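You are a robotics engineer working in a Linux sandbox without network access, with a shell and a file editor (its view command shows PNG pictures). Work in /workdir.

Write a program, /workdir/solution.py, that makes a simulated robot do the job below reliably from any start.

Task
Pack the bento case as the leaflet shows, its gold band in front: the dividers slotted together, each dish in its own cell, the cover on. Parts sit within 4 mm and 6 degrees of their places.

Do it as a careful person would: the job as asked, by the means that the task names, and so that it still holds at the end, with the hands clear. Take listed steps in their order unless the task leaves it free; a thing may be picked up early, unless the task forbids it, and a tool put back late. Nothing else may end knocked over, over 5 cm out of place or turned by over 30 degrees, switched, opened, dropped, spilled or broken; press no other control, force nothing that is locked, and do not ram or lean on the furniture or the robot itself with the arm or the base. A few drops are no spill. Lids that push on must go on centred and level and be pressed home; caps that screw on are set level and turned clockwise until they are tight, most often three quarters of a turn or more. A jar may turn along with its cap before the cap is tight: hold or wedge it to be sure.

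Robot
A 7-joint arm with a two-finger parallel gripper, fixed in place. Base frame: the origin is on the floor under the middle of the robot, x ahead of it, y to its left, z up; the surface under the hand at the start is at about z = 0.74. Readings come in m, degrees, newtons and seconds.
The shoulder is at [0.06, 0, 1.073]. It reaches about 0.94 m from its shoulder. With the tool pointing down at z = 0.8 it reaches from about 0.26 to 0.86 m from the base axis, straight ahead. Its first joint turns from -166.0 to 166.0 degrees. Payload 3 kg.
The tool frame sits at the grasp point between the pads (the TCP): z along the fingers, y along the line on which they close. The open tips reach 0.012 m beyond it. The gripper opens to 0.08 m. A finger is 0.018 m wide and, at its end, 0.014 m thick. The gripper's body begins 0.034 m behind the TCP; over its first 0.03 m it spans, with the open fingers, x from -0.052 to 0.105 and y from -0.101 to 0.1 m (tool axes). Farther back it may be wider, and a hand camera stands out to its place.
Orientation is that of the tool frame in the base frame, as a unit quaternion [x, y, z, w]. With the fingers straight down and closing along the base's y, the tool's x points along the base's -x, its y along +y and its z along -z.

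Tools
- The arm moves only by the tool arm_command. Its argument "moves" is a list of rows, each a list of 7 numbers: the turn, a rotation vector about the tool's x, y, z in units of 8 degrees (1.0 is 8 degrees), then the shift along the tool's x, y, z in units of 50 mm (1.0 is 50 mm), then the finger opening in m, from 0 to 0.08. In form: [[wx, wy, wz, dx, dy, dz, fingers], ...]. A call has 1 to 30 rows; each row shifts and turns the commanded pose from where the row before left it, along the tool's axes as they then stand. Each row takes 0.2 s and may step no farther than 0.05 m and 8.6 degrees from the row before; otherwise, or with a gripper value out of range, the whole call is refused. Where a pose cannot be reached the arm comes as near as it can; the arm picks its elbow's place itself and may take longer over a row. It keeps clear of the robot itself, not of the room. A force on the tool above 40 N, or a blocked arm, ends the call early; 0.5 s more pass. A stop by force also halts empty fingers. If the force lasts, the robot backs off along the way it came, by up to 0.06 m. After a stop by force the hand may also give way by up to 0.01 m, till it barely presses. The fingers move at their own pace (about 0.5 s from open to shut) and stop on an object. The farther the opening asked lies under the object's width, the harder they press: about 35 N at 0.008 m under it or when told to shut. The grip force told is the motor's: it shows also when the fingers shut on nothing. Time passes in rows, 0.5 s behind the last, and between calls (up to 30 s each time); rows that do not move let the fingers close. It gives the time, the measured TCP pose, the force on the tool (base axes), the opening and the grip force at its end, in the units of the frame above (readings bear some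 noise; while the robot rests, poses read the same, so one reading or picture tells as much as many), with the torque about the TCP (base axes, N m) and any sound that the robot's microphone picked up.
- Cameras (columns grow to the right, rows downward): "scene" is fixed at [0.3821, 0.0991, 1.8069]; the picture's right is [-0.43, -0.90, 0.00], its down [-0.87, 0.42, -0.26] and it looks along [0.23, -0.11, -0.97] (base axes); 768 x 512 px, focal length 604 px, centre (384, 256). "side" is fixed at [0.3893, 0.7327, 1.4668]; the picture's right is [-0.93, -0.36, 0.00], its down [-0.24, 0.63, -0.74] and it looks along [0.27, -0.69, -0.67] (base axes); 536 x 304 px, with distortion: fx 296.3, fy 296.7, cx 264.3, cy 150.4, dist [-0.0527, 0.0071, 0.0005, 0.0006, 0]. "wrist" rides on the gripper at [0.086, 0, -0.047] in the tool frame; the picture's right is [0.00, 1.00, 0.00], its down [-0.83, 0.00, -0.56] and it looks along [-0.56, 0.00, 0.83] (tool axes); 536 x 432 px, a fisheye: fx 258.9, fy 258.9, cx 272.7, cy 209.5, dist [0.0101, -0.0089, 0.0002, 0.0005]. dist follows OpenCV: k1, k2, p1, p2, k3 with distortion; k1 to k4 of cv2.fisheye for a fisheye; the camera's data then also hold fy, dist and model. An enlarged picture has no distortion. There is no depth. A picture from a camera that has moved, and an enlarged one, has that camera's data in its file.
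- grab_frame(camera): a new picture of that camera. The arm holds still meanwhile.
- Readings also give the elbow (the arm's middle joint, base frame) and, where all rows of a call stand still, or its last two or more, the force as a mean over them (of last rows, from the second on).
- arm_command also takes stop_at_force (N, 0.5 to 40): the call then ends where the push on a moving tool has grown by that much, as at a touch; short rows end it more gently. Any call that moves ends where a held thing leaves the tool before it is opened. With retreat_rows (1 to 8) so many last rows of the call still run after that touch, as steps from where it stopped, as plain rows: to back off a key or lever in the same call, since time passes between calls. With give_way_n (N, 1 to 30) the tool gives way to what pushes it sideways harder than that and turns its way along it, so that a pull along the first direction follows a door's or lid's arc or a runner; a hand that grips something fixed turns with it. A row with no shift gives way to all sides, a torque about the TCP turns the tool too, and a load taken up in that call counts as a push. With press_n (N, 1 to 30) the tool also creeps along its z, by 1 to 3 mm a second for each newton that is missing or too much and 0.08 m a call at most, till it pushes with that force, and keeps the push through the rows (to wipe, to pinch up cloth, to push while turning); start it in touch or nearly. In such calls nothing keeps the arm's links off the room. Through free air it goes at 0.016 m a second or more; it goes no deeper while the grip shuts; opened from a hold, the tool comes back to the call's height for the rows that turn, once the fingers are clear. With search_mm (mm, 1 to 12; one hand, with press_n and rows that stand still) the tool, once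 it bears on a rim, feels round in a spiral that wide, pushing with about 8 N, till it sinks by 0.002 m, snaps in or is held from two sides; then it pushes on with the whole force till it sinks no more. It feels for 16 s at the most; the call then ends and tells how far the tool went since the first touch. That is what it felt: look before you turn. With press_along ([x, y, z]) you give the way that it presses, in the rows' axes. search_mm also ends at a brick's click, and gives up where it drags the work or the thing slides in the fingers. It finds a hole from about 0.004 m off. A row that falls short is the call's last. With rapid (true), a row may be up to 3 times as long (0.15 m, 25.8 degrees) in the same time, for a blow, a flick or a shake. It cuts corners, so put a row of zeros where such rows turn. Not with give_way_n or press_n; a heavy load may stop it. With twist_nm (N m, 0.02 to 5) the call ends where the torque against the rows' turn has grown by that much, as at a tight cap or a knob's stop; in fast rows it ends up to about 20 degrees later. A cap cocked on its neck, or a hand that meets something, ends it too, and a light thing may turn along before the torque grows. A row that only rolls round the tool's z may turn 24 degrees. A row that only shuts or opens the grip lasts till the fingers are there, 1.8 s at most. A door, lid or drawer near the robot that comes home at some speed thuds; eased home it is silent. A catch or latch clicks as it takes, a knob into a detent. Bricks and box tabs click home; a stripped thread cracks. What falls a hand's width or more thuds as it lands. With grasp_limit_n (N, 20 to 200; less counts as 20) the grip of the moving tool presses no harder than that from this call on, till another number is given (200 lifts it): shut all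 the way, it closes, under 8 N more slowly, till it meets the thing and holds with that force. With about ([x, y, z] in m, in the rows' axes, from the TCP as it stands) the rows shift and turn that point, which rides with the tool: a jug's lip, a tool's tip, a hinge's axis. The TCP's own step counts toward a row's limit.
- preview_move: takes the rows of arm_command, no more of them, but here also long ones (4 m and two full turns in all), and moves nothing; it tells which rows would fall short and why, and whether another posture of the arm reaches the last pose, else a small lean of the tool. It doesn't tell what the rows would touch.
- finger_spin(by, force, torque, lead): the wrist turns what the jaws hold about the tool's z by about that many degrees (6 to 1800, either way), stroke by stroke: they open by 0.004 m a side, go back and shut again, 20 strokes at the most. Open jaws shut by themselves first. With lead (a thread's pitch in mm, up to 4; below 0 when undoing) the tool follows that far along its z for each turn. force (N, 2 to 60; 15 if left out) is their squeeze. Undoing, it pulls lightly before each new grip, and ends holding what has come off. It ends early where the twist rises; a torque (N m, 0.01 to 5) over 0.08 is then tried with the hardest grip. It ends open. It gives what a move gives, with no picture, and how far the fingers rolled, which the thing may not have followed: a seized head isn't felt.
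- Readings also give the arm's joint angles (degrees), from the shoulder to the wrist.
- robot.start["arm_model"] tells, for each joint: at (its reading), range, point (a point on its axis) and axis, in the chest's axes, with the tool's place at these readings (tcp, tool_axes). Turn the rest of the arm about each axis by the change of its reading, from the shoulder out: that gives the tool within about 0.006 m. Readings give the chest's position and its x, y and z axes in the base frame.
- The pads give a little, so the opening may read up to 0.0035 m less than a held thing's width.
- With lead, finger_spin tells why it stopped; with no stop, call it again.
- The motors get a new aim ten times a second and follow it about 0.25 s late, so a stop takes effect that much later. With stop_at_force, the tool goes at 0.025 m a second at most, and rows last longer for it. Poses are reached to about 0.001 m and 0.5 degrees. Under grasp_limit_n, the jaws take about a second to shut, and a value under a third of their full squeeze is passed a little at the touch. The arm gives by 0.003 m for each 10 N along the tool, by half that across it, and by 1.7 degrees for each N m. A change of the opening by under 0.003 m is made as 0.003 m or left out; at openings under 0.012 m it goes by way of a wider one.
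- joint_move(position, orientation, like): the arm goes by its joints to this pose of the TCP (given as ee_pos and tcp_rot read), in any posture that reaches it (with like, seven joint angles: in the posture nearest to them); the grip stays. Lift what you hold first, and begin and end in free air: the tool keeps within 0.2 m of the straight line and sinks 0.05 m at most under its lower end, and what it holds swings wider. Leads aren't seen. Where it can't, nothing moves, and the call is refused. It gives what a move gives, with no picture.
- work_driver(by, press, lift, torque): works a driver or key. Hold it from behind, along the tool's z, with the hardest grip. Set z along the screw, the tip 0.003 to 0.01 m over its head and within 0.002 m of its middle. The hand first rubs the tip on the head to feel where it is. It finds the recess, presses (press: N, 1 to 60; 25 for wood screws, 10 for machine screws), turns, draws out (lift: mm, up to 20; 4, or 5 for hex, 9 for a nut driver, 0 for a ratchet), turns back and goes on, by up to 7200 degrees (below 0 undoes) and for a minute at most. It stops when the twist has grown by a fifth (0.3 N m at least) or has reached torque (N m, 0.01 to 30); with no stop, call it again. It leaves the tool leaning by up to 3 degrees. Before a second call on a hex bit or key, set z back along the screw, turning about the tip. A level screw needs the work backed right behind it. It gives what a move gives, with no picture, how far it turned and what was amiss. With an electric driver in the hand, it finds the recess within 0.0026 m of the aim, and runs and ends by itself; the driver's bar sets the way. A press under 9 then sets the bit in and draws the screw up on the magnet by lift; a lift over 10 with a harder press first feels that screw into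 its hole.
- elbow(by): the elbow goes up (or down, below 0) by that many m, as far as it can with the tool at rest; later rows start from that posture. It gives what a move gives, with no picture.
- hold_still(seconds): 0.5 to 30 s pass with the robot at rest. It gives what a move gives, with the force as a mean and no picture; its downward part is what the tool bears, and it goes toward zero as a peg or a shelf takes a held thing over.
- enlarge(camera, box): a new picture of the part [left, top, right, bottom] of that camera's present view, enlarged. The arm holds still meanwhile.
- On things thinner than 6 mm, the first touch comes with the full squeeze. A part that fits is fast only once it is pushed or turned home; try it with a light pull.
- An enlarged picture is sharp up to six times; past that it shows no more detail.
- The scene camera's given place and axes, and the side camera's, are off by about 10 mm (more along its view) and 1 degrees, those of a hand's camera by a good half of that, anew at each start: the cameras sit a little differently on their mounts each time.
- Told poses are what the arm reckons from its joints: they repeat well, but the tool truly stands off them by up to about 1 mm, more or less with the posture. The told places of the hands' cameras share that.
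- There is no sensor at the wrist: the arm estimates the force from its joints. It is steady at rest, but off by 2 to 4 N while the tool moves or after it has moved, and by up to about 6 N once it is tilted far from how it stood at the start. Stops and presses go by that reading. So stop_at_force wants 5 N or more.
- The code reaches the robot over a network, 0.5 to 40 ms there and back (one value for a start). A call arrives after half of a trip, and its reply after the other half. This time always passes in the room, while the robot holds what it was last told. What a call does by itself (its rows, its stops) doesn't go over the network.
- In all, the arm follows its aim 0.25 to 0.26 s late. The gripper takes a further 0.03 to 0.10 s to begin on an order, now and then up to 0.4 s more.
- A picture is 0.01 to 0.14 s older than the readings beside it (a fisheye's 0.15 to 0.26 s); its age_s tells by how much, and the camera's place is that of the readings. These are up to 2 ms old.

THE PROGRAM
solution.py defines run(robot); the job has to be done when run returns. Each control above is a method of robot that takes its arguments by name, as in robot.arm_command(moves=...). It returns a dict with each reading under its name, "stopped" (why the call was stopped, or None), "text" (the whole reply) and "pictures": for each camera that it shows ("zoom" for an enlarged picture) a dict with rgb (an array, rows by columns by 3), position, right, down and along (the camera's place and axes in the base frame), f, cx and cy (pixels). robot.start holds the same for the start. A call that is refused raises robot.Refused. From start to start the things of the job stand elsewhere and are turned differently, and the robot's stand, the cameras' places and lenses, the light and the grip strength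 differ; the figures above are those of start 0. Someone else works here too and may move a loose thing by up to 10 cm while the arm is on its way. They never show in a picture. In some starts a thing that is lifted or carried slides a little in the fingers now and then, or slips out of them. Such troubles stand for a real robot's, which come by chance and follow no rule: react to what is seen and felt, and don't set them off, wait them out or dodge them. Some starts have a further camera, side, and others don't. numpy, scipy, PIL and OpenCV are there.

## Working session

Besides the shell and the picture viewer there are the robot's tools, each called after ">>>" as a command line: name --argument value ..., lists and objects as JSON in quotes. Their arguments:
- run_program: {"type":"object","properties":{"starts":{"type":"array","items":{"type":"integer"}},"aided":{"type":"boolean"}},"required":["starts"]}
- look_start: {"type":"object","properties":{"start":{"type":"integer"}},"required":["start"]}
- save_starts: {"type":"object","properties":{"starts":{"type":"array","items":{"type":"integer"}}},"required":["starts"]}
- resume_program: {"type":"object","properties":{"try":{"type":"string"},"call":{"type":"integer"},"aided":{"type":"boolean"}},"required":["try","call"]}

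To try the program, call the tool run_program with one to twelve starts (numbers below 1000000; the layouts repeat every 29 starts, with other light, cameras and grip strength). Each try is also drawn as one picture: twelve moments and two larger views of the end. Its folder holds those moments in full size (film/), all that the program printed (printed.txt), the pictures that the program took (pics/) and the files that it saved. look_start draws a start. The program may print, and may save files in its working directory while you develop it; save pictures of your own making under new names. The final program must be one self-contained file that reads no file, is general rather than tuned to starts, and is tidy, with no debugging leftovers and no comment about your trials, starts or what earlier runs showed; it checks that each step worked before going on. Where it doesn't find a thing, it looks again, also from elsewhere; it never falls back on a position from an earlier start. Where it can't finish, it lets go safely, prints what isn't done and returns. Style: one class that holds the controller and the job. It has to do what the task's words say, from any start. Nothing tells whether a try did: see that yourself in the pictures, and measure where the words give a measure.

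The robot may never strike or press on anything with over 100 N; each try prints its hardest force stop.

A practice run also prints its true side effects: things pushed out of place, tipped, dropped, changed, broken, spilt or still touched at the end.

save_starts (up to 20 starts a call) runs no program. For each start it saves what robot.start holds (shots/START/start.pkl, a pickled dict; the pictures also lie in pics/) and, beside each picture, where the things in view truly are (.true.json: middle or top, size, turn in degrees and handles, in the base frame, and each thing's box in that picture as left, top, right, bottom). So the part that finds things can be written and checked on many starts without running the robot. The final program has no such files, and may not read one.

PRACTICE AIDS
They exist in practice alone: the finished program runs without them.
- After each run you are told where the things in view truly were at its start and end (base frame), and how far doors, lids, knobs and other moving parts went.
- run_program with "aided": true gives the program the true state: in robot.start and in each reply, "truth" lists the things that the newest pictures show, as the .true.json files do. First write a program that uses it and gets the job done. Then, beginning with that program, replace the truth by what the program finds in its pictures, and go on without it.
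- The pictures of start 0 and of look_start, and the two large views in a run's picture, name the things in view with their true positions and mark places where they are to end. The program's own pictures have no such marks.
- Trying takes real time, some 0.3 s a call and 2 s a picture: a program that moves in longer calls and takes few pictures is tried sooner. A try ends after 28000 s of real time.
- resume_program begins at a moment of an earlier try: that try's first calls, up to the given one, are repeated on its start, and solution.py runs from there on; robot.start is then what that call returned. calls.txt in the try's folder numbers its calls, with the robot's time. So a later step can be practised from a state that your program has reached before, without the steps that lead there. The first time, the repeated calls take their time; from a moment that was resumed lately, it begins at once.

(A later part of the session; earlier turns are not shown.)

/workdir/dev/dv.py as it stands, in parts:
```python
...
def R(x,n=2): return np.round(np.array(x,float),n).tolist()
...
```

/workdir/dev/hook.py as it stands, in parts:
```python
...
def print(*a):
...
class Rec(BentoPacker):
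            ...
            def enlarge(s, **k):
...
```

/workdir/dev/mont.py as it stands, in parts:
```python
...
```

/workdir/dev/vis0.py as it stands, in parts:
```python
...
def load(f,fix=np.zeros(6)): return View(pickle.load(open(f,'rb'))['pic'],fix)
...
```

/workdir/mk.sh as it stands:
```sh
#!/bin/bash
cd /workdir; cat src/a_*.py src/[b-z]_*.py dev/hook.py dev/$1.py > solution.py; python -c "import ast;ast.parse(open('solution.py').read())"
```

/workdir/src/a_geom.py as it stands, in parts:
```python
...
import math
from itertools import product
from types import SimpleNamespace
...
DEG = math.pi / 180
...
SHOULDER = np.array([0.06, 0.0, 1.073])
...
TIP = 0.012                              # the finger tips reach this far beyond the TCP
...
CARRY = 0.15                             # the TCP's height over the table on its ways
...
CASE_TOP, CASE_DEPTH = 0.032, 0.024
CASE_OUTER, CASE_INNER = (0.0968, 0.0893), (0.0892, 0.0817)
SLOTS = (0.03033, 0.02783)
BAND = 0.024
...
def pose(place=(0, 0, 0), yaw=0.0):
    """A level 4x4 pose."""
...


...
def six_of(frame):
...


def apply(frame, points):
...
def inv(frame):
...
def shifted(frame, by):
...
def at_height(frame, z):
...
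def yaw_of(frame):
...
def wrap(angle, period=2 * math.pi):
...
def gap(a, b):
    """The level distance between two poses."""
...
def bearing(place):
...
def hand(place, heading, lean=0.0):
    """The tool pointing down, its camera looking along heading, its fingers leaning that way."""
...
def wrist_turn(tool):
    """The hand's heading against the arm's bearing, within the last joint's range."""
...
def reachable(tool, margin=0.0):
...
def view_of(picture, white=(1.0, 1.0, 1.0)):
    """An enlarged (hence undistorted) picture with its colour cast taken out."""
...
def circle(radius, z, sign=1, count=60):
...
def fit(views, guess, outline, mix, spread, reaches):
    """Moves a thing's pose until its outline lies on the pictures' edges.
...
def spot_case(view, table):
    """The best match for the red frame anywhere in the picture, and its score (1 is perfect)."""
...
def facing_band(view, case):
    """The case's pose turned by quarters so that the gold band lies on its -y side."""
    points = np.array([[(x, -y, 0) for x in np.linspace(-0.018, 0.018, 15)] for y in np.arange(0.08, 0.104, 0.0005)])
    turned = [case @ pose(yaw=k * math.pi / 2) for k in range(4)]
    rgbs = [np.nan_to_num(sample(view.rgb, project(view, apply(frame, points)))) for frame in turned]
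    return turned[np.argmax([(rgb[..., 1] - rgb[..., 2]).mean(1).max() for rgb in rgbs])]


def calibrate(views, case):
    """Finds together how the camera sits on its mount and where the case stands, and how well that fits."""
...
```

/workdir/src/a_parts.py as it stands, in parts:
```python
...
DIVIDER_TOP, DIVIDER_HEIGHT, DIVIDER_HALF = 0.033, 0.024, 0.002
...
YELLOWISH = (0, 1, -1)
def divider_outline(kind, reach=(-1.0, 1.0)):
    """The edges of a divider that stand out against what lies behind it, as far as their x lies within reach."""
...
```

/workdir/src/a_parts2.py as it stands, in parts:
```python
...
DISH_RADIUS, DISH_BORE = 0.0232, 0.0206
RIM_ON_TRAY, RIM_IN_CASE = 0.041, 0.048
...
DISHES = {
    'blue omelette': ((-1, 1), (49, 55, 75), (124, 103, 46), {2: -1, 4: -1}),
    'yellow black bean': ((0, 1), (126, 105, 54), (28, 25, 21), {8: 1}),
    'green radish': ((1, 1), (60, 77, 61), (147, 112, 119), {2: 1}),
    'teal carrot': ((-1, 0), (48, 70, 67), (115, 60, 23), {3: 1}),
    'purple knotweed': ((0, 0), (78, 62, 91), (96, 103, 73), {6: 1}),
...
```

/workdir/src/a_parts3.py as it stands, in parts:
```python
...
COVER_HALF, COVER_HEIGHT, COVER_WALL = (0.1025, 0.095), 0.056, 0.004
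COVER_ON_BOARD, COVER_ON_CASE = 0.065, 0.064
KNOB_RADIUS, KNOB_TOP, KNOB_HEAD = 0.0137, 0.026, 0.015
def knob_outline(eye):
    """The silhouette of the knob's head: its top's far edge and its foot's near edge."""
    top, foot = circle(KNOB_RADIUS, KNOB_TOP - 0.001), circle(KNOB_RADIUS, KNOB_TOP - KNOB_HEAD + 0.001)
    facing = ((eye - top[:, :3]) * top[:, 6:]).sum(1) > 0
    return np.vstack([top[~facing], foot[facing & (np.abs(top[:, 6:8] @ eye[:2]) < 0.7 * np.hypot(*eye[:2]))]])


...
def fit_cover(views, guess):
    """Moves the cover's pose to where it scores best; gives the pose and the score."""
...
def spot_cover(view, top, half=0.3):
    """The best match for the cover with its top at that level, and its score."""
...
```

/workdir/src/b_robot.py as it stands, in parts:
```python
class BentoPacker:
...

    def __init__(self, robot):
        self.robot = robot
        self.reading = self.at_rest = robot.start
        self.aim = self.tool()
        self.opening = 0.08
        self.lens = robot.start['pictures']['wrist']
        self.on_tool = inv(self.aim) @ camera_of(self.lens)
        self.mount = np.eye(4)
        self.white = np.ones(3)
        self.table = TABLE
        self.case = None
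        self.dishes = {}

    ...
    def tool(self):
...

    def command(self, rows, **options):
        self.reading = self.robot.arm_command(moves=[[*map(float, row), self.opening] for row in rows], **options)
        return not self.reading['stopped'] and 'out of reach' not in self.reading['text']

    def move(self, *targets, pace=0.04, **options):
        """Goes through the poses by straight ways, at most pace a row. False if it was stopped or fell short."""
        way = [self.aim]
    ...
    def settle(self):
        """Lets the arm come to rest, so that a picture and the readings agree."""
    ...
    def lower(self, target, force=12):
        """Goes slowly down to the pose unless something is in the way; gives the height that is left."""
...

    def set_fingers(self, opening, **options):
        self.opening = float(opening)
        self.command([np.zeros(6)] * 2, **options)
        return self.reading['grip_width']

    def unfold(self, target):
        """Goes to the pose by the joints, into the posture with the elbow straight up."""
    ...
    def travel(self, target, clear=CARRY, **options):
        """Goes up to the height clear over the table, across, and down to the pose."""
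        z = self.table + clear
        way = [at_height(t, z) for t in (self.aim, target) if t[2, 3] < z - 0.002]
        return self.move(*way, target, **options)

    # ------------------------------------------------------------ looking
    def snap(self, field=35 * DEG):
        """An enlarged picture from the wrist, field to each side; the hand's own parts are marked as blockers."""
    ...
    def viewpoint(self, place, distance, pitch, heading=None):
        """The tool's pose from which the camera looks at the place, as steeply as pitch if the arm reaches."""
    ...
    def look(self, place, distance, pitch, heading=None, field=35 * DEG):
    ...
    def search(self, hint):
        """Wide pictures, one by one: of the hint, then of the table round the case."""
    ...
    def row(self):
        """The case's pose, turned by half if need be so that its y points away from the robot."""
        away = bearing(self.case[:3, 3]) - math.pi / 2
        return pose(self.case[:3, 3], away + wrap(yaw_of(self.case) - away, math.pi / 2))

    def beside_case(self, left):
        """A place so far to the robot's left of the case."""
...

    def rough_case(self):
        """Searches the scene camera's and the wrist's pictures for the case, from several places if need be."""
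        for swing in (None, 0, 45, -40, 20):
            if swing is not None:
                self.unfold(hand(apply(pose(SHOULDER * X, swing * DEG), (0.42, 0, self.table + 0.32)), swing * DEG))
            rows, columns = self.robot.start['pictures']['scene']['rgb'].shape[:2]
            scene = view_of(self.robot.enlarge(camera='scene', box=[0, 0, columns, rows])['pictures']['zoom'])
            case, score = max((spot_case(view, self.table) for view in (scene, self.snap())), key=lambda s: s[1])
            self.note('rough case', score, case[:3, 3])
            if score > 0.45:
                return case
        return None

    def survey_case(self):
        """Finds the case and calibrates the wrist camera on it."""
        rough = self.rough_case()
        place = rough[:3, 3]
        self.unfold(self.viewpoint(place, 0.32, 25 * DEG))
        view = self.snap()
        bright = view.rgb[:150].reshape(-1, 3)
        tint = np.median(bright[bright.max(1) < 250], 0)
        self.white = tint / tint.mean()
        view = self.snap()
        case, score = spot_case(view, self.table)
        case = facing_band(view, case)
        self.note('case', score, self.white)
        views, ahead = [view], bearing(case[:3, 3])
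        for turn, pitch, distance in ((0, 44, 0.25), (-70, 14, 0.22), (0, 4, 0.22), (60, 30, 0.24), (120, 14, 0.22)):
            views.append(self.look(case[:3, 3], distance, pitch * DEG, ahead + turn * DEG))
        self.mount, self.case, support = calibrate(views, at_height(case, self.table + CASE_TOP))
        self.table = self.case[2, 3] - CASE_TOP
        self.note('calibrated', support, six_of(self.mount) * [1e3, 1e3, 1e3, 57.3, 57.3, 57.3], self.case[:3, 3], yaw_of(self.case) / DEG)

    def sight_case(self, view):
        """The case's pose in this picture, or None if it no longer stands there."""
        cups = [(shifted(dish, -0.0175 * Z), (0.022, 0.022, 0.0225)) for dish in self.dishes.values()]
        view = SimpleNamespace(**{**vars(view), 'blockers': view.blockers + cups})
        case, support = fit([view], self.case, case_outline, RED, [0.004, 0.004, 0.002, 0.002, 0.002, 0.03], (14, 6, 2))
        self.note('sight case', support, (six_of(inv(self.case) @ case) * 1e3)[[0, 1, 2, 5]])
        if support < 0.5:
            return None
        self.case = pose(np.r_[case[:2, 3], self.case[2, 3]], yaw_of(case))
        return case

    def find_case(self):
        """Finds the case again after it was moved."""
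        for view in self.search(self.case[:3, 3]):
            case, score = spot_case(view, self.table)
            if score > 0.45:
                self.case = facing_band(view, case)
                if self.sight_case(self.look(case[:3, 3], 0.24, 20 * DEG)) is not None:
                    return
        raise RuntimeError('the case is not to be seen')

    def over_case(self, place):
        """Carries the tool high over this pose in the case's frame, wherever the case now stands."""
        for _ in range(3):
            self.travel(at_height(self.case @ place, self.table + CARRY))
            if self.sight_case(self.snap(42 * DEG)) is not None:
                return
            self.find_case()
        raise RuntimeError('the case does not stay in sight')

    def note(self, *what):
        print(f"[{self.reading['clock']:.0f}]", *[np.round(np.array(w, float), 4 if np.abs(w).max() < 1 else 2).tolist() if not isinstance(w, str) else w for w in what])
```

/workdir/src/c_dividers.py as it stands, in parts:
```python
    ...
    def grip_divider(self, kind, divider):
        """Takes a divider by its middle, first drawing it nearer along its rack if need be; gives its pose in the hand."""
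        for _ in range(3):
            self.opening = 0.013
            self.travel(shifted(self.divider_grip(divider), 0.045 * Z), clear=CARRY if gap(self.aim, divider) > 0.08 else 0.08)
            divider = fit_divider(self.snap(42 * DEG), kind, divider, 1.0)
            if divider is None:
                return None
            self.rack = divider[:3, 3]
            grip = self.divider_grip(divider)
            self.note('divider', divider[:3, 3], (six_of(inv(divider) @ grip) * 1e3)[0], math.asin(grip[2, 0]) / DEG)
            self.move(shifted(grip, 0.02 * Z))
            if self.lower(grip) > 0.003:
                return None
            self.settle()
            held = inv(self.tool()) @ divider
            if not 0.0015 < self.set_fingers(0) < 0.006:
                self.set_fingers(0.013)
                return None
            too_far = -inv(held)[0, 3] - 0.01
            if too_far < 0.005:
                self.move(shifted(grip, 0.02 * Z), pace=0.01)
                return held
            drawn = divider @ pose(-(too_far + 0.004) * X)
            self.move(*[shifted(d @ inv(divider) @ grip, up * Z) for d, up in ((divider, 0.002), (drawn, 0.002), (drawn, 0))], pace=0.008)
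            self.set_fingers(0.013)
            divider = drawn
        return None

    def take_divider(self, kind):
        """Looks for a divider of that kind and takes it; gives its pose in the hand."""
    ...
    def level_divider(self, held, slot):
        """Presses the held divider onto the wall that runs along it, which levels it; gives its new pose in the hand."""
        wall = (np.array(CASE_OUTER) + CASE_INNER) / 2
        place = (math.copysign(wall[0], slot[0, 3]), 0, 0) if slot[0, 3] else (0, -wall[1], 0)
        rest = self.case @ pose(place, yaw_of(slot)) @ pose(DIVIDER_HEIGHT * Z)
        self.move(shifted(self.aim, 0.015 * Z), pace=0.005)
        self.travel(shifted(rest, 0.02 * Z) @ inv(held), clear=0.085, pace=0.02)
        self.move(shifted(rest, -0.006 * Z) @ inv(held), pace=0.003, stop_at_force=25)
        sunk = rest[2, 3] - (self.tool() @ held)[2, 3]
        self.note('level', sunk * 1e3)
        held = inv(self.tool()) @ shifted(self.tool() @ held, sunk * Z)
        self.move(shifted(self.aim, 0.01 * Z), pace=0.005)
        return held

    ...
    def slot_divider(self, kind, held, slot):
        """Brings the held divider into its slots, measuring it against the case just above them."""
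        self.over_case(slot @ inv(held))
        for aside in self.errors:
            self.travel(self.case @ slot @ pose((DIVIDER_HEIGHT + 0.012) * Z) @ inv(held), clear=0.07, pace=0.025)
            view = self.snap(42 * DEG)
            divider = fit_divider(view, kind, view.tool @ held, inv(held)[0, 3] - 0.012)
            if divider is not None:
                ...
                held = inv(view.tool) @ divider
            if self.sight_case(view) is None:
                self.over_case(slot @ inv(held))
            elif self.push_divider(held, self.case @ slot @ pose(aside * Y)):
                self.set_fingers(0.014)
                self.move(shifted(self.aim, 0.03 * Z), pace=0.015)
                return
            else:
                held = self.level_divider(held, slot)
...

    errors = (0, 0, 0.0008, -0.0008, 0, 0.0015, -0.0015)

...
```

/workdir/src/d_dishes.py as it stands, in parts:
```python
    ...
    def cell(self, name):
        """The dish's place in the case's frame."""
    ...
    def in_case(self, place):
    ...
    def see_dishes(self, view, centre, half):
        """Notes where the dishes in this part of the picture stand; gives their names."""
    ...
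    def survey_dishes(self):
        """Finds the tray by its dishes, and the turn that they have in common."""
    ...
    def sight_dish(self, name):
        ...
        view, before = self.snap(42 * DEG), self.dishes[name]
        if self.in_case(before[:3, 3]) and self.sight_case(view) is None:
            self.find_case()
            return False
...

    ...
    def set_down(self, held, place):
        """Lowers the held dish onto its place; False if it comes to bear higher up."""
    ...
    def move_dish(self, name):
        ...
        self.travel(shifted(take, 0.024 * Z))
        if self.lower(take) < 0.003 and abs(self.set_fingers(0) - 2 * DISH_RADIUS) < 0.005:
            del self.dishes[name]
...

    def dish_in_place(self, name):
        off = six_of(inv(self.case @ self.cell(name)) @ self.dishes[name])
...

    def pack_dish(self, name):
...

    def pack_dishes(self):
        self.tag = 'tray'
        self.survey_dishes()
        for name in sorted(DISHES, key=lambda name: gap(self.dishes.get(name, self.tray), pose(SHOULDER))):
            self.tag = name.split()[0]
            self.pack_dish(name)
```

View /workdir/runs/023_start16/pics/000_scene.png

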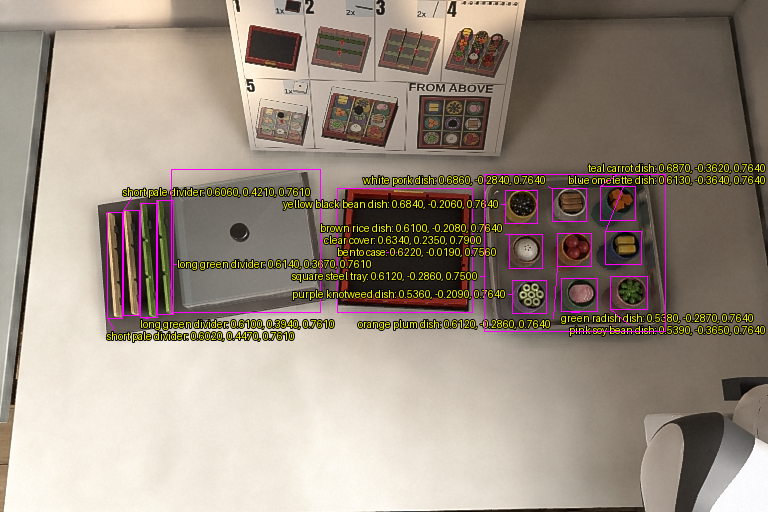

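View /workdir/runs/023_start16/pics/000_side.png

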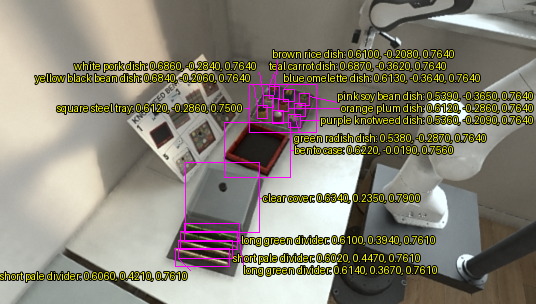

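```bash
cd /workdir; cat > dev/e11.py <<'E'
def tr(b, name):
    t = [t for t in b._truth or [] if t['name'] == name]
    return t and (t[0]['centre'], t[0]['yaw'], t[0]['tilt'])
def run(robot):
    b = Rec(robot)
    b.tag = 'cal'; b.survey_case()
    b.tag = 'case'; b.verbose = True
    row = b.row()
    opts = []
    for k, flip in product(range(4), (0, 1)):
        grip = pose(yaw=k * math.pi / 2) @ hand((0, -(CASE_OUTER[1 - k % 2] + CASE_INNER[1 - k % 2]) / 2, -0.006), flip * math.pi)
        turns = [wrist_turn(c @ grip) for c in (b.case, row)]
        opts.append((99 * (not all(reachable(at_height(c @ grip, z)) for c in (b.case, row) for z in (.766, .89))) + max(abs(t - .7) for t in turns), grip, turns))
        print(k, flip, opts[-1][0], np.array(turns) / DEG)
    grip = min(opts, key=lambda o: o[0])[1]
    b.opening = .024
    b.travel(shifted(b.case @ grip, .03 * Z)); b.snap(42 * DEG)
    print(robot.hold_still(seconds=1)['contact_force'])
    b.lower(b.case @ grip); b.note('width', b.set_fingers(0))
    up = lambda c, z: shifted(c, z * Z) @ grip
    b.move(up(b.case, .03), pace=.008); b.snap(42 * DEG); print(tr(b, 'bento case'), b.reading['contact_force'], b.reading['moment'])
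    b.move(up(b.case, .075), pace=.015)
    a, c = [bearing(t[:3, 3]) + wrist_turn(t) for t in (b.case @ grip, row @ grip)]
    near = row[:3, 3] - 0.04 * row[:3, 1]
    b.move(*[up(pose(near, yaw_of(b.case) + s * (c - a)), .075) for s in np.linspace(0, 1, 36)], up(row, .075), pace=.02)
    b.snap(42 * DEG); print(tr(b, 'bento case'))
    b.move(up(row, .03), pace=.015)
    b.note('left', b.lower(up(row, -.001)))
    b.set_fingers(.024); b.move(shifted(b.aim, .03 * Z))
    b.case = row
    b.opening = .08; b.tag = 'end'; b.sight_case(b.look(b.case[:3, 3], .27, 10 * DEG))
    print('true', tr(b, 'bento case'))
E
./mk.sh e11
```

```text
(no output)
```

>>> run_program --starts '[16]' --aided true

```text
start 16: the program ran to its end; ended at 62 s after 44 calls; force stops 0; side effects: none; picture: runs/024_start16/film.png
truly, at the start (base frame, m): bento case middle [0.622, -0.019, 0.756], turned 86.0 degrees; long green divider middle [0.61, 0.394, 0.761], turned 8.0 degrees; short pale divider middle [0.602, 0.447, 0.761], turned 8.0 degrees; long green divider middle [0.614, 0.367, 0.761], turned 8.0 degrees; short pale divider middle [0.606, 0.421, 0.761], turned 8.0 degrees; clear cover middle [0.634, 0.235, 0.79], turned -82.0 degrees; blue omelette dish middle [0.613, -0.364, 0.764], turned -89.0 degrees; yellow black bean dish middle [0.684, -0.206, 0.764], turned -89.0 degrees; green radish dish middle [0.538, -0.287, 0.764], turned -89.0 degrees; teal carrot dish middle [0.687, -0.362, 0.764], turned -89.0 degrees; purple knotweed dish middle [0.536, -0.209, 0.764], turned -89.0 degrees; white pork dish middle [0.686, -0.284, 0.764], turned -89.0 degrees; pink soy bean dish middle [0.539, -0.365, 0.764], turned -89.0 degrees; brown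 rice dish middle [0.61, -0.208, 0.764], turned -89.0 degrees; orange plum dish middle [0.612, -0.286, 0.764], turned -89.0 degrees; square steel tray middle [0.612, -0.286, 0.75], turned -89.0 degrees
truly, at the end (base frame, m): bento case middle [0.623, -0.017, 0.756], turned -94.0 degrees; long green divider middle [0.61, 0.394, 0.761], turned 8.0 degrees; short pale divider middle [0.602, 0.448, 0.761], turned 8.0 degrees; long green divider middle [0.614, 0.367, 0.761], turned 8.0 degrees; short pale divider middle [0.606, 0.421, 0.761], turned 8.0 degrees; clear cover middle [0.634, 0.235, 0.79], turned -81.0 degrees; blue omelette dish middle [0.613, -0.364, 0.764], turned -89.0 degrees; yellow black bean dish middle [0.684, -0.206, 0.764], turned -89.0 degrees; green radish dish middle [0.538, -0.287, 0.764], turned -89.0 degrees; teal carrot dish middle [0.687, -0.362, 0.764], turned -89.0 degrees; purple knotweed dish middle [0.536, -0.209, 0.764], turned -89.0 degrees; white pork dish middle [0.686, -0.284, 0.764], turned -89.0 degrees; pink soy bean dish middle [0.539, -0.365, 0.764], turned -89.0 degrees; brown rice dish middle [0.61, -0.208, 0.764], turned -89.0 degrees; orange plum dish middle [0.612, -0.286, 0.764], turned -89.0 degrees; bento leaflet middle [0.886, 0.024, 0.873], turned -93.0 degrees
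```

```bash
cd /workdir; cat runs/024_start16/log.txt | cut -c1-200; cat runs/024_start16/printed.txt
```

```text
[0] rough case 0.9998 [0.6192, -0.0304, 0.772]
[6] case 0.9804 [1.05, 1.01, 0.94]
[27] calibrated 0.8704 [-1.32, 0.19, 0.47, -0.32, 0.15, 0.33] [0.6218, -0.0184, 0.7717] 85.6
0 0 2.322864640573232 [ 87.80420524 -92.98329463]
0 1 2.30912017513387 [-92.19579476  87.01670537]
1 0 2.234798812311629 [168.15158567   6.92363422]
1 1 2.5624328669493206 [-11.84841433 186.92363422]
2 0 2.322864676347441 [-92.98329668  87.8042067 ]
2 1 2.309120149646229 [ 87.01670332 -92.1957933 ]
3 0 2.234798852405424 [  6.92363321 168.15158796]
3 1 2.5624328493639723 [186.92363321 -11.84841204]
   ~ 30.1 [0.6295, 0.0745, 0.796] [1.3, 1.0, 1.5] 0.024 0.1 []
[1.4, 1.1, 1.3]
   ~ 35.0 [0.6302, 0.075, 0.7702] [-2.6, 1.0, 10.8] 0.024 0.0 []
   ~ 35.8 [0.6303, 0.0751, 0.7701] [-2.2, 1.2, 10.7] 0.024 0.2 []
   ~ 36.9 [0.6302, 0.0748, 0.7703] [-0.4, 1.1, 10.3] 0.0078 23.4 []
[37] width 0.0078
   ~ 38.4 [0.629, 0.0743, 0.7956] [0.9, 0.8, -3.8] 0.0095 23.1 []
([0.62, -0.017, 0.768], 85.0, 8) [0.7, 0.6, -3.7] [0.26, 0.06, 0.11]
   ~ 41.3 [0.6288, 0.0746, 0.8407] [0.5, -0.4, -3.8] 0.0105 23.1 []
   ~ 47.9 [0.6371, -0.0892, 0.8404] [2.3, -0.2, -3.0] 0.0111 23.3 []
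   ~ 50.7 [0.6147, -0.1101, 0.8405] [-0.6, -0.2, -4.7] 0.0105 23.4 []
([0.622, -0.026, 0.789], -94.0, 20)
   ~ 53.6 [0.6141, -0.1109, 0.7952] [1.4, 0.2, -0.7] 0.0084 23.3 []
   ~ 55.5 [0.6147, -0.1101, 0.7777] [1.6, 0.0, -1.7] 0.0078 22.8 ['stopped in row 7: the force on the tool changed by as much as was aske']
   ~ 56.6 [0.6146, -0.1103, 0.7772] [1.2, 0.4, -1.7] 0.0078 23.2 ['stopped in row 3: the force on the tool changed by as much as was aske']
[57] left 0.0125
   ~ 57.8 [0.6147, -0.1103, 0.7773] [0.7, 0.5, 0.2] 0.024 0.0 []
   ~ 58.5 [0.6144, -0.1104, 0.8062] [1.1, 1.9, -0.4] 0.024 0.0 []
   ~ 60.8 [0.6327, -0.0181, 0.9585] [-0.5, 1.2, 0.1] 0.0799 0.0 []
[62] sight case 1.0 [-2.2, 0.75, 0.4, -4.47]
true ([0.623, -0.017, 0.756], -94.0, 0)
```

View /workdir/runs/024_start16/film.png

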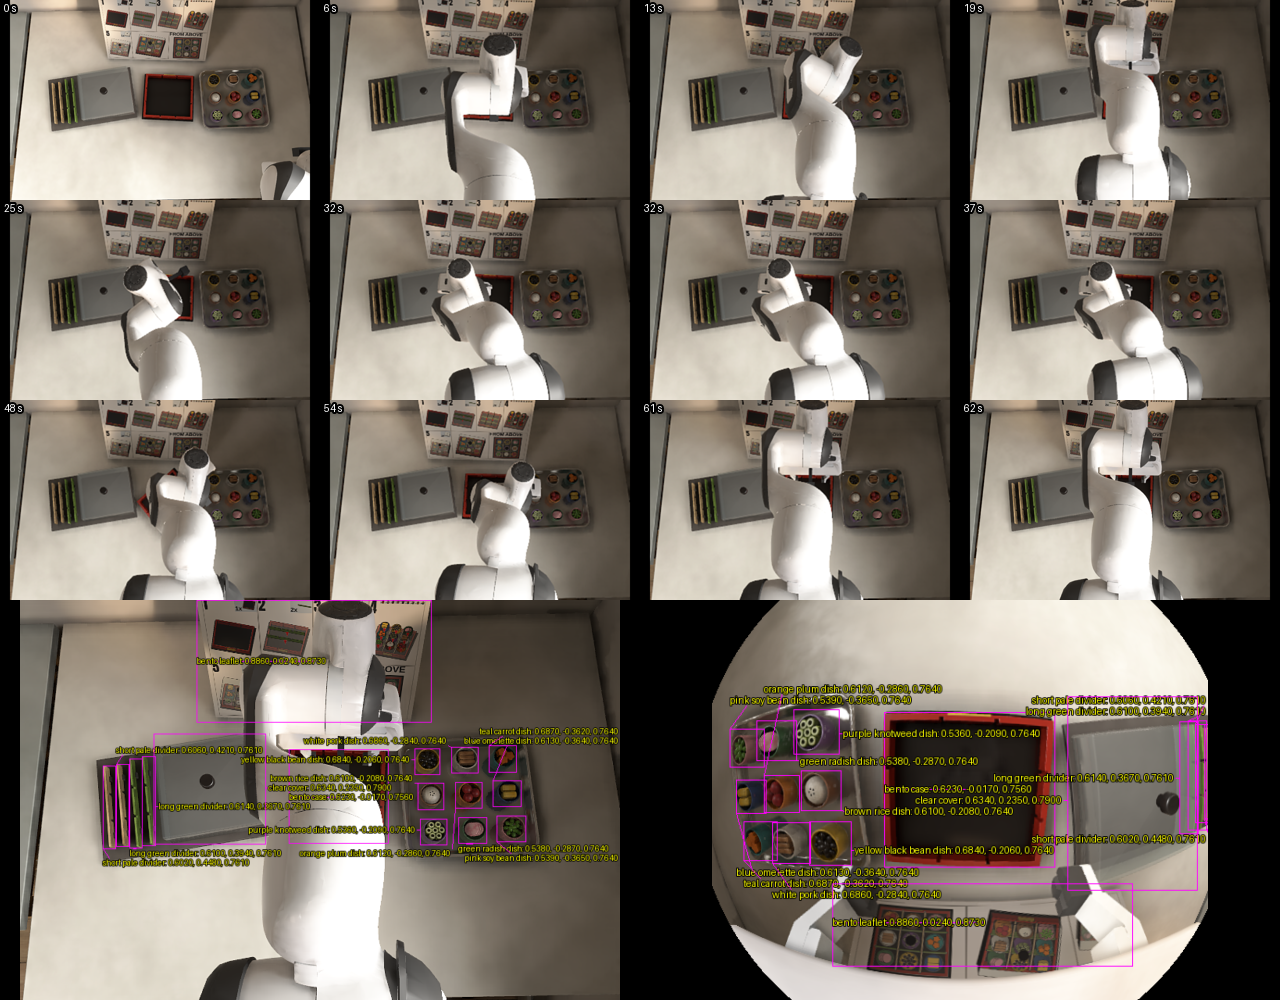

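```bash
cd /workdir; df -h . | tail -1; du -sh runs shots; cd dev; cat > l1.py <<'E'
from dv import *
import json
for s in range(29):
    fs=glob.glob(f'/workdir/shots/{s}/**/*.true.json',recursive=True)
    T={}
    for f in fs:
        d=json.load(open(f)); d=d if isinstance(d,list) else d.get('things',d)
        for t in d: T[t['name']]=t
    c=T['bento case']; C=pose(c['centre'],c['yaw']*DEG); b=bearing(c['centre'])/DEG
    row=pose(c['centre'],(b-90+wrap(c['yaw']-b+90,90))*DEG)
    def rel(n):
        t=T.get(n)
        return None if t is None else (np.round(apply(inv(row),t['centre'])[:2]*1e3).astype(int).tolist(), round(wrap(t['yaw']-yaw_of(row)/DEG,360)))
    print(s,'r',R(gap(C,pose(SHOULDER))),'b',round(b),'off',round(wrap(c['yaw']-b+90,360)),'cov',rel('clear cover'),'board',rel('divider board'),'tray',rel('square steel tray'),'leaf',rel('bento leaflet'))
print([ (n,T[n]['size']) for n in T if 'dish' not in n])
E
python l1.py
```

```text
/dev/vda        252G  2.6G   79G   4% /
953M	runs
134M	shots
0 r 0.57 b -2 off -3 cov ([-248, 25], -91) board ([-321, 34], 3) tray None leaf None
1 r 0.66 b 44 off 1 cov ([-243, 17], 6) board None tray None leaf None
2 r 0.59 b -7 off 10 cov ([-250, 71], -4) board None tray ([272, -7], 1) leaf None
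3 r 0.54 b -1 off 0 cov ([-243, 1], -1) board None tray ([276, 7], 9) leaf None
4 r 0.65 b 45 off 0 cov ([-236, -6], -1) board None tray None leaf None
5 r 0.56 b -12 off 14 cov ([-254, -10], -7) board ([-318, -2], -7) tray None leaf None
6 r 0.58 b -16 off 19 cov ([-244, 43], -3) board None tray None leaf None
7 r 0.55 b -11 off 14 cov ([-247, 33], -3) board ([-312, 36], -3) tray None leaf None
8 r 0.58 b 0 off -4 cov ([-242, -8], 6) board None tray ([295, 40], 20) leaf None
9 r 0.56 b -12 off 15 cov ([-250, 7], -7) board None tray ([263, 0], -3) leaf None
10 r 0.56 b 1 off -1 cov ([-237, -27], 0) board None tray None leaf None
11 r 0.67 b 48 off -4 cov ([-245, -12], -3) board None tray ([268, 20], -2) leaf None
12 r 0.59 b -5 off 2 cov ([-246, 34], 7) board None tray None leaf None
13 r 0.64 b 38 off 2 cov ([-249, 1], 6) board ([-313, -6], 6) tray None leaf None
14 r 0.54 b -11 off 10 cov ([-247, 9], 6) board None tray ([277, 19], 7) leaf None
15 r 0.6 b 0 off 0 cov ([-243, -9], -3) board None tray None leaf None
16 r 0.56 b -2 off 178 cov ([-254, -6], 12) board None tray ([267, 9], 5) leaf None
17 r 0.65 b 43 off 1 cov ([-259, -6], -7) board None tray None leaf None
18 r 0.57 b -1 off -1 cov ([-257, 34], -6) board None tray ([280, 48], -3) leaf None
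19 r 0.6 b -5 off 5 cov ([-249, 20], 9) board None tray ([277, 23], -9) leaf None
20 r 0.59 b -11 off 6 cov ([-272, 2], 178) board ([-329, 19], 1) tray None leaf None
21 r 0.55 b -12 off 7 cov ([-254, 18], -2) board None tray ([268, 45], 7) leaf None
22 r 0.57 b -1 off 8 cov ([-249, 43], -9) board None tray None leaf None
23 r 0.64 b 47 off 0 cov ([-257, 5], -107) board None tray None leaf None
24 r 0.61 b -6 off 7 cov ([-258, 29], 0) board None tray ([261, 4], -1) leaf None
25 r 0.64 b 39 off 12 cov ([-240, 66], -6) board None tray None leaf None
26 r 0.59 b -4 off 4 cov ([-236, 28], -1) board None tray ([285, 23], 0) leaf None
27 r 0.66 b 44 off 1 cov ([-250, -2], 9) board None tray ([274, 11], 1) leaf None
28 r 0.55 b -2 off 2 cov ([-249, -17], 4) board None tray ([275, 2], -7) leaf None
[('bento case', [0.21, 0.195, 0.032]), ('long green divider', [0.186, 0.004, 0.024]), ('short pale divider', [0.171, 0.004, 0.024]), ('clear cover', [0.205, 0.19, 0.082]), ('square steel tray', [0.27, 0.25, 0.02])]
```

```bash
cd /workdir; cp -r src tmp/src_v1; python - <<'E'
import re
def sub(s,a,b):
    assert s.count(a)==1,(s.count(a),a)
    return s.replace(a,b)
s=open('src/b_robot.py').read()
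s=sub(s,'''    def __init__(self, robot):
''','''    class Slipped(Exception):
        """The held thing has left the fingers."""

    def __init__(self, robot):
''')
s=sub(s,"        self.opening = 0.08\n        self.lens","        self.opening, self.holding = 0.08, False\n        self.lens")
s=sub(s,"        self.case = None\n","        self.case = self.rack = self.tray = None\n")
s=sub(s,'''**options)
        return not self.reading['stopped']''','''**options)
        if self.holding and self.reading['grip_width'] < 0.001:
            self.holding, self.aim = False, self.tool()
            self.note('SLIPPED', self.aim[:3, 3])
            raise self.Slipped
        return not self.reading['stopped']''')
s=sub(s,'''    def set_fingers(self, opening, **options):
        self.opening = float(opening)
        self.command([np.zeros(6)] * 2, **options)
        return self.reading['grip_width']
''','''    def grasp(self, width, slack):
        """Shuts the fingers; True if they now hold something of that width."""
        self.opening = 0.0
        self.command([np.zeros(6)] * 2)
        self.holding = abs(self.reading['grip_width'] - width) < slack
        self.note('grasp' if self.holding else 'MISSED', self.reading['grip_width'] * 1e3, self.reading['finger_force'])
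        return self.holding

    def release(self, opening):
        """Opens the fingers and draws them up."""
        self.opening, self.holding = opening, False
        self.command([np.zeros(6)] * 2)
        self.move(shifted(self.aim, 0.028 * Z), pace=0.015)
''')
s=sub(s,'''        z = self.table + clear
        way = [at_height(t, z) for t in (self.aim, target) if t[2, 3] < z - 0.002]
        return self.move(*way, target, **options)
''','''        for z in self.table + clear + np.array([0, 0.05]):
            self.move(*[at_height(t, z) for t in (self.aim, target) if t[2, 3] < z - 0.002], target, **options)
            if not self.reading['stopped']:
                return
        raise RuntimeError('something is in the way of the arm')
''')
s=sub(s,"turned by half if need be","turned by quarters")
a=s.index("    def rough_case"); b=s.index("    def sight_case")
s=s[:a]+'''    def rough_case(self):
        """The case's pose in the scene camera's or the wrist's picture, or None."""
        rows, columns = self.robot.start['pictures']['scene']['rgb'].shape[:2]
        scene = view_of(self.robot.enlarge(camera='scene', box=[0, 0, columns, rows])['pictures']['zoom'])
        case, score = max((spot_case(view, self.table) for view in (scene, self.snap())), key=lambda match: match[1])
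        self.note('rough case', score, case[:3, 3])
        return case if score > 0.45 else None

    def calibrate_on(self, rough):
        """Views the case from all round to learn its pose, the light's colour and the camera's mount."""
        self.unfold(self.viewpoint(rough[:3, 3], 0.32, 25 * DEG))
        table = self.snap().rgb[:150].reshape(-1, 3) * self.white
        tint = np.median(table[table.max(1) < 250], 0)
        self.white = tint / tint.mean()
        views = [self.snap()]
        case = facing_band(views[0], spot_case(views[0], self.table)[0])
        for turn, pitch, distance in ((0, 44, 0.25), (-70, 14, 0.22), (0, 4, 0.22), (60, 30, 0.24), (120, 14, 0.22)):
            views.append(self.look(case[:3, 3], distance, pitch * DEG, bearing(case[:3, 3]) + turn * DEG))
        mount, case, support = calibrate(views, at_height(case, self.table + CASE_TOP))
        self.note('calibrated', support, six_of(mount) * [1e3, 1e3, 1e3, 57.3, 57.3, 57.3], case[:3, 3], yaw_of(case) / DEG)
        if support > 0.5:
            self.mount, self.case, self.table = mount, facing_band(views[3], case), case[2, 3] - CASE_TOP
        return support > 0.5

    def survey_case(self):
        """Searches for the case, from several places if need be, and calibrates the wrist camera on it."""
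        for swing in (None, 0, 45, -40, 20):
            if swing is not None:
                self.unfold(hand(apply(pose(SHOULDER * X, swing * DEG), (0.42, 0, self.table + 0.32)), swing * DEG))
            rough = self.rough_case()
            if rough is not None and self.calibrate_on(rough):
                return
        raise RuntimeError('the case is not to be seen')

    def case_is_at(self, case):
        """Notes the case's new pose; the dishes in it have gone along."""
        case = pose(np.r_[case[:2, 3], self.case[2, 3]], yaw_of(case))
        self.dishes.update({name: case @ inv(self.case) @ dish for name, dish in self.dishes.items() if self.in_case(dish[:3, 3])})
        self.case = case

'''+s[b:]
s=sub(s,'''        if support < 0.5:
            return None
        self.case = pose(np.r_[case[:2, 3], self.case[2, 3]], yaw_of(case))
        return case
''','''        if support > 0.5:
            self.case_is_at(case)
        return support > 0.5
''')
s=sub(s,"The case's pose in this picture, or None if it no longer stands there.","Measures the case in this picture; False if it no longer stands there.")
s=sub(s,'''                self.case = facing_band(view, case)
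                if self.sight_case(self.look(case[:3, 3], 0.24, 20 * DEG)) is not None:
''','''                self.case_is_at(pose(case[:3, 3], yaw_of(self.case) + wrap(yaw_of(case) - yaw_of(self.case), math.pi)))
                if self.sight_case(self.look(case[:3, 3], 0.24, 20 * DEG)):
''')
s=sub(s,"            if self.sight_case(self.snap(42 * DEG)) is not None:","            if self.sight_case(self.snap(42 * DEG)):")
s=sub(s,"    def note(",'''    def view_case(self, pitch):
        """A picture of the whole case, in which its pose is measured anew."""
        for _ in range(3):
            view = self.look(self.case[:3, 3], 0.27, pitch)
            if self.sight_case(view):
                return view
            self.find_case()
        raise RuntimeError('the case does not stay in sight')

    def slide_case(self, goal):
        """Takes the case by its nearest wall and slides it over the table: first the turn, then the shift."""
        start, turn = self.case, wrap(yaw_of(goal) - yaw_of(self.case))
        wall = WALL[int(abs(math.cos(yaw_of(self.row()) - yaw_of(start))) > 0.5)]
        grip = inv(start) @ self.row() @ hand((0, -wall, -0.006), 0 if turn > 20 * DEG else math.pi)
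        self.opening = 0.024
        self.travel(shifted(start @ grip, 0.025 * Z))
        if self.lower(start @ grip) < 0.003 and self.grasp(CASE_OUTER[0] - CASE_INNER[0], 0.003):
            turning = [start @ pose(yaw=angle) for angle in np.linspace(0, turn, 2 + int(abs(turn) / (4 * DEG)))[1:]]
            with suppress(self.Slipped):
                self.move(*[case @ grip for case in (*turning, goal)], pace=0.015)
            self.case = pose(np.r_[(self.aim @ inv(grip))[:2, 3], start[2, 3]], yaw_of(self.aim @ inv(grip)))
        self.release(0.024)
        self.opening = 0.08
        self.view_case(15 * DEG)

    def set_out_case(self):
        """Finds the case. If its band is not in front, draws it out of the row, turns it and pushes it back."""
        self.tag = 'cal'
        self.survey_case()
        home = self.row()
        clear = home @ pose(-0.2 * Y)
        self.tag = 'turn'
        for _ in range(10):
            turn = wrap(yaw_of(home) - yaw_of(self.case))
            if abs(turn) < 15 * DEG and gap(self.case, home) < 0.01:
                return
            if abs(turn) < 15 * DEG:
                self.slide_case(home)
            elif gap(self.case, clear) > 0.02:
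                self.slide_case(pose(clear[:3, 3], yaw_of(self.case)))
            else:
                self.slide_case(pose(clear[:3, 3], yaw_of(self.case) + np.clip(turn, -92 * DEG, 92 * DEG)))
        raise RuntimeError('the case does not turn')

    def note(''')
open('src/b_robot.py','w').write(s)

s=open('src/a_geom.py').read()
s=sub(s,"from itertools","from contextlib import suppress\nfrom itertools")
s=sub(s,"SLOTS = (0.03033","WALL = (0.093, 0.0855)\nSLOTS = (0.03033")
open('src/a_geom.py','w').write(s)

s=open('src/c_dividers.py').read()
s=sub(s,'''            if self.lower(grip) > 0.003:
                return None
            self.settle()
            held = inv(self.tool()) @ divider
            if not 0.0015 < self.set_fingers(0) < 0.006:
                self.set_fingers(0.013)
                return None
''','''            down = self.lower(grip) < 0.003
            self.settle()
            held = inv(self.tool()) @ divider
            if not (down and self.grasp(2 * DIVIDER_HALF, 0.0022)):
                self.release(0.013)
                return None
''')
s=sub(s,'''            self.set_fingers(0.013)
            divider = drawn''','''            self.release(0.013)
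            divider = drawn''')
s=sub(s,'''        wall = (np.array(CASE_OUTER) + CASE_INNER) / 2
        place = (math.copysign(wall[0], slot[0, 3]), 0, 0) if slot[0, 3] else (0, -wall[1], 0)''','''        place = (math.copysign(WALL[0], slot[0, 3]), 0, 0) if slot[0, 3] else (0, -WALL[1], 0)''')
s=sub(s,"for aside in self.errors:","for aside in (0, 0, 0.0008, -0.0008, 0, 0.0015, -0.0015):")
s=sub(s,"            if self.sight_case(view) is None:","            if not self.sight_case(view):")
s=sub(s,'''                self.set_fingers(0.014)
                self.move(shifted(self.aim, 0.03 * Z), pace=0.015)
''','''                self.release(0.014)
''')
a=s.index("    errors = ")
s=s[:a]+'''    def divider_at(self, kind, slot):
        """The pose of the divider that stands in these slots, seen from aside to tell its height; None if there is none."""
        self.over_case(slot @ hand((0, math.copysign(0.08, -slot[:2, 3] @ slot[:2, 1]), 0), 0))
        seat = self.case @ slot @ pose((DIVIDER_TOP - CASE_TOP) * Z)
        divider, support = fit([self.snap(42 * DEG)], seat, divider_outline(kind), YELLOWISH,
                               [1e-5, 1e-5, 0.01, 1e-5, 0.1, 1e-5], (8, 4, 2))
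        self.note('SEATED', support, [(divider - seat)[2] @ (x, 0, 0, 1) * 1e3 for x in (-0.085, 0.085)])
        return divider if support > 0.5 else None

    def fit_divider(self, kind, slot):
        standing = None
        for _ in range(4):
            with suppress(self.Slipped):
                held = self.take_divider(kind) if standing is None else self.grip_divider(kind, standing)
                if held is not None:
                    self.slot_divider(kind, held, slot)
            standing = self.divider_at(kind, slot)
            if standing is not None and standing[2, 3] + 0.085 * abs(standing[2, 0]) < self.table + DIVIDER_TOP + 0.003:
                return
        raise RuntimeError(f'a {kind} divider does not stay in its slots')

    def fit_dividers(self):
        self.rack = self.beside_case(0.38)
        for kind, offset in (('green', SLOTS[1]), ('green', -SLOTS[1]), ('pale', -SLOTS[0]), ('pale', SLOTS[0])):
            self.tag = kind
            slot = pose((0, offset, 0)) if kind == 'green' else pose((offset, 0, 0), math.pi / 2)
            if math.cos(yaw_of(self.case @ slot) - bearing(self.case[:3, 3]) - 45 * DEG) < 0:
                slot = slot @ pose(yaw=math.pi)
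            self.place_divider(kind, slot)

'''
s=s.replace("def fit_divider(self, kind, slot)","def place_divider(self, kind, slot)")
open('src/c_dividers.py','w').write(s)

s=open('src/d_dishes.py').read()
s=sub(s,"and self.sight_case(view) is None:","and not self.sight_case(view):")
a=s.index("        if self.lower(take) < 0.003 and abs("); b=s.index("    def dish_in_place")
s=s[:a]+'''        if self.lower(take) < 0.003 and self.grasp(2 * DISH_RADIUS, 0.005):
            del self.dishes[name]
            with suppress(self.Slipped):
                self.move(shifted(self.aim, 0.03 * Z), pace=0.012)
                if serves:
                    self.over_case(self.cell(name) @ inv(held))
                if not self.set_down(held, self.case @ self.cell(name) if serves else pose(self.tray[:3, 3], yaw_of(take @ held))):
                    self.set_down(held, take @ held)
            place = (self.aim @ held)[:3, 3]
            level = self.table + (RIM_IN_CASE if self.in_case(place) else RIM_ON_TRAY)
            self.dishes[name] = at_height(pose(place, yaw_of(self.aim @ held)), level)
        self.release(0.056)

'''+s[b:]
a=s.index("    def pack_dishes")
s=s[:a]+'''    def pack_dishes(self):
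        """Packs the nearest dishes first, then looks the case over and sets right what is amiss."""
        self.tag = 'tray'
        self.survey_dishes()
        amiss = DISHES
        for _ in range(3):
            for name in sorted(amiss, key=lambda name: gap(self.dishes.get(name, self.tray), pose(SHOULDER))):
                self.tag = name.split()[0]
                self.pack_dish(name)
            self.opening = 0.08
            self.tag = 'all'
            seen = self.see_dishes(self.view_case(5 * DEG), self.case[:3, 3], 0.09)
            amiss = [name for name in DISHES if name not in seen or not self.dish_in_place(name)]
            self.note('AMISS', str(amiss))
            if not amiss:
                return
        raise RuntimeError(f'not in their cells: {", ".join(amiss)}')
'''
open('src/d_dishes.py','w').write(s)

s=open('src/a_parts3.py').read()
s=sub(s,"top, foot = circle(KNOB_RADIUS, KNOB_TOP - 0.001), circle(KNOB_RADIUS, KNOB_TOP - KNOB_HEAD + 0.001)","top, foot = circle(KNOB_RADIUS, KNOB_TOP - 0.0025), circle(KNOB_RADIUS, KNOB_TOP - KNOB_HEAD)")
s=sub(s,"COVER_ON_BOARD, COVER_ON_CASE = 0.065, 0.064","COVER_LEVELS = (0.065, 0.056, 0.088)   # its top over the table: on the board, on the table, on the case's walls\nCOVER_SEAT = pose(0.032 * Z)")
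open('src/a_parts3.py','w').write(s)
E
cat > src/e_cover.py <<'E'

    # ------------------------------------------------------------ the cover

    def find_cover(self, hint):
        """Looks for the cover and measures it from above."""
        self.opening = 0.08
        for view in self.search(hint):
            cover, score = max((spot_cover(view, self.table + level) for level in COVER_LEVELS), key=lambda match: match[1])
            self.note('cover seen', score)
            if score > 0.3:
                views = [self.look(cover[:3, 3], 0.25, 8 * DEG, bearing(cover[:3, 3]) + turn * DEG) for turn in (90, 0)]
                cover, score = max((spot_cover(views[0], self.table + level, 0.1) for level in COVER_LEVELS), key=lambda match: match[1])
                if score > 0.3:
                    cover, score = fit_cover(views, cover)
                    self.note('cover measured', score, cover[:3, 3], yaw_of(cover) / DEG)
                    if score > 0.4:
                        return cover
        raise RuntimeError('the cover is not to be seen')

    def cover_grip(self, cover):
        """The tool's pose on the knob, and the cover's pose in it, for the least turning on the way to the case."""
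        seat = self.case @ COVER_SEAT
        cover = pose(cover[:3, 3], yaw_of(seat) + wrap(yaw_of(cover) - yaw_of(seat), math.pi))
        options = []
        for heading, lean in product(np.arange(4) * 90 * DEG, range(0, 16, 3)):
            grip = hand((KNOB_TOP - 0.006) * Z, heading, lean * DEG)
            tools = [tool for low in (cover @ grip, seat @ grip) for tool in (low, at_height(low, self.table + CARRY))]
            cost = 99 * (not all(reachable(tool, 0.003) for tool in tools)) + lean + sum(abs(wrist_turn(tool)) for tool in tools)
            options.append((cost, cover @ grip, inv(grip)))
        return min(options, key=lambda option: option[0])[1:]

    def seat_cover(self, held):
        """Lowers the held cover over the walls, turning it a little this way and that while it rides on them."""
        self.over_case(COVER_SEAT @ inv(held))
        for turn in (0, 1, -1, 2, -2, 3, -3):
            seat = self.case @ COVER_SEAT @ pose(yaw=turn * DEG)
            self.move(shifted(seat, 0.04 * Z) @ inv(held), pace=0.015)
            proud = self.lower(shifted(seat, -0.0015 * Z) @ inv(held))
            self.note('COVER', turn, proud * 1e3)
            if proud < 0.016:
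                return True
        return False

    def move_cover(self, cover):
        """Takes the cover by its knob and puts it on the case, or back where it stood if it does not go on."""
        take, held = self.cover_grip(cover)
        clear = pose(apply(self.row(), apply(inv(self.row()), cover[:3, 3]) * X - 0.02 * Y), yaw_of(take @ held))
        clear = at_height(clear @ inv(held), self.table + CARRY)
        self.opening = 0.045
        self.travel(shifted(take, 0.025 * Z))
        if self.lower(take) < 0.003 and self.grasp(2 * KNOB_RADIUS, 0.003):
            with suppress(self.Slipped):
                self.move(shifted(take, 0.02 * Z), pace=0.01)
                self.travel(clear, pace=0.025)
                if not self.seat_cover(held):
                    self.travel(clear, pace=0.025)
                    self.travel(shifted(take, 0.02 * Z), pace=0.025)
                    self.lower(take)
        self.release(0.045)

    def cover_is_on(self):
        self.opening = 0.08
        view = self.view_case(8 * DEG)
        cover, score = fit_cover([view], self.case @ COVER_SEAT)
        off = six_of(inv(self.case @ COVER_SEAT) @ cover)
        self.note('cover on', score, off * [1e3, 1e3, 1e3, 57.3, 57.3, 57.3])
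        return score > 0.35 and np.abs(off[:3]).max() < 0.004

    def put_cover_on(self):
        self.tag = 'cover'
        hint = self.beside_case(0.25)
        for _ in range(5):
            self.move_cover(self.find_cover(hint))
            hint = at_height(self.aim, self.case[2, 3])[:3, 3]
            if self.cover_is_on():
                return
        raise RuntimeError('the cover does not go on')

    # ------------------------------------------------------------ the job

    def let_go(self):
        """Sets down what the hand holds and draws the hand clear."""
        if self.holding:
            with suppress(self.Slipped):
                self.lower(at_height(self.aim, self.table + TIP))
        self.release(min(0.08, self.reading['grip_width'] + 0.01))
        self.move(at_height(self.aim, max(self.aim[2, 3], self.table + CARRY)))

    def pack(self):
        steps = {'the case with its band in front': self.set_out_case, 'the dividers': self.fit_dividers,
                 'the dishes': self.pack_dishes, 'the cover': self.put_cover_on}
        for done, step in enumerate(steps.values()):
            try:
                step()
            except (RuntimeError, self.robot.Refused) as trouble:
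                self.let_go()
                print(f'Not done: {", ".join(list(steps)[done:])} ({trouble}).')
                return
        print('Done: the bento case is packed.')
E
cat > dev/full.py <<'E'
def run(robot):
    b = Rec(robot)
    b.pack()
    if b._truth:
        b.opening = .08
        b.tag = 'end'; b.look(b.case[:3, 3], .27, 10 * DEG)
        T = {t['name']: t for t in b._truth}; C = pose(T['bento case']['centre'], T['bento case']['yaw'] * DEG)
        for t in b._truth:
            n = t['name'][:-5]
            rel = apply(inv(C @ (b.cell(n) if n in DISHES else pose())), t['centre']) * 1e3
            print('TRUE', t['name'], np.round(rel), wrap(t['yaw'] - T['bento case']['yaw'], 360), t['tilt'])
E
./mk.sh full
```

```text
(no output)
```

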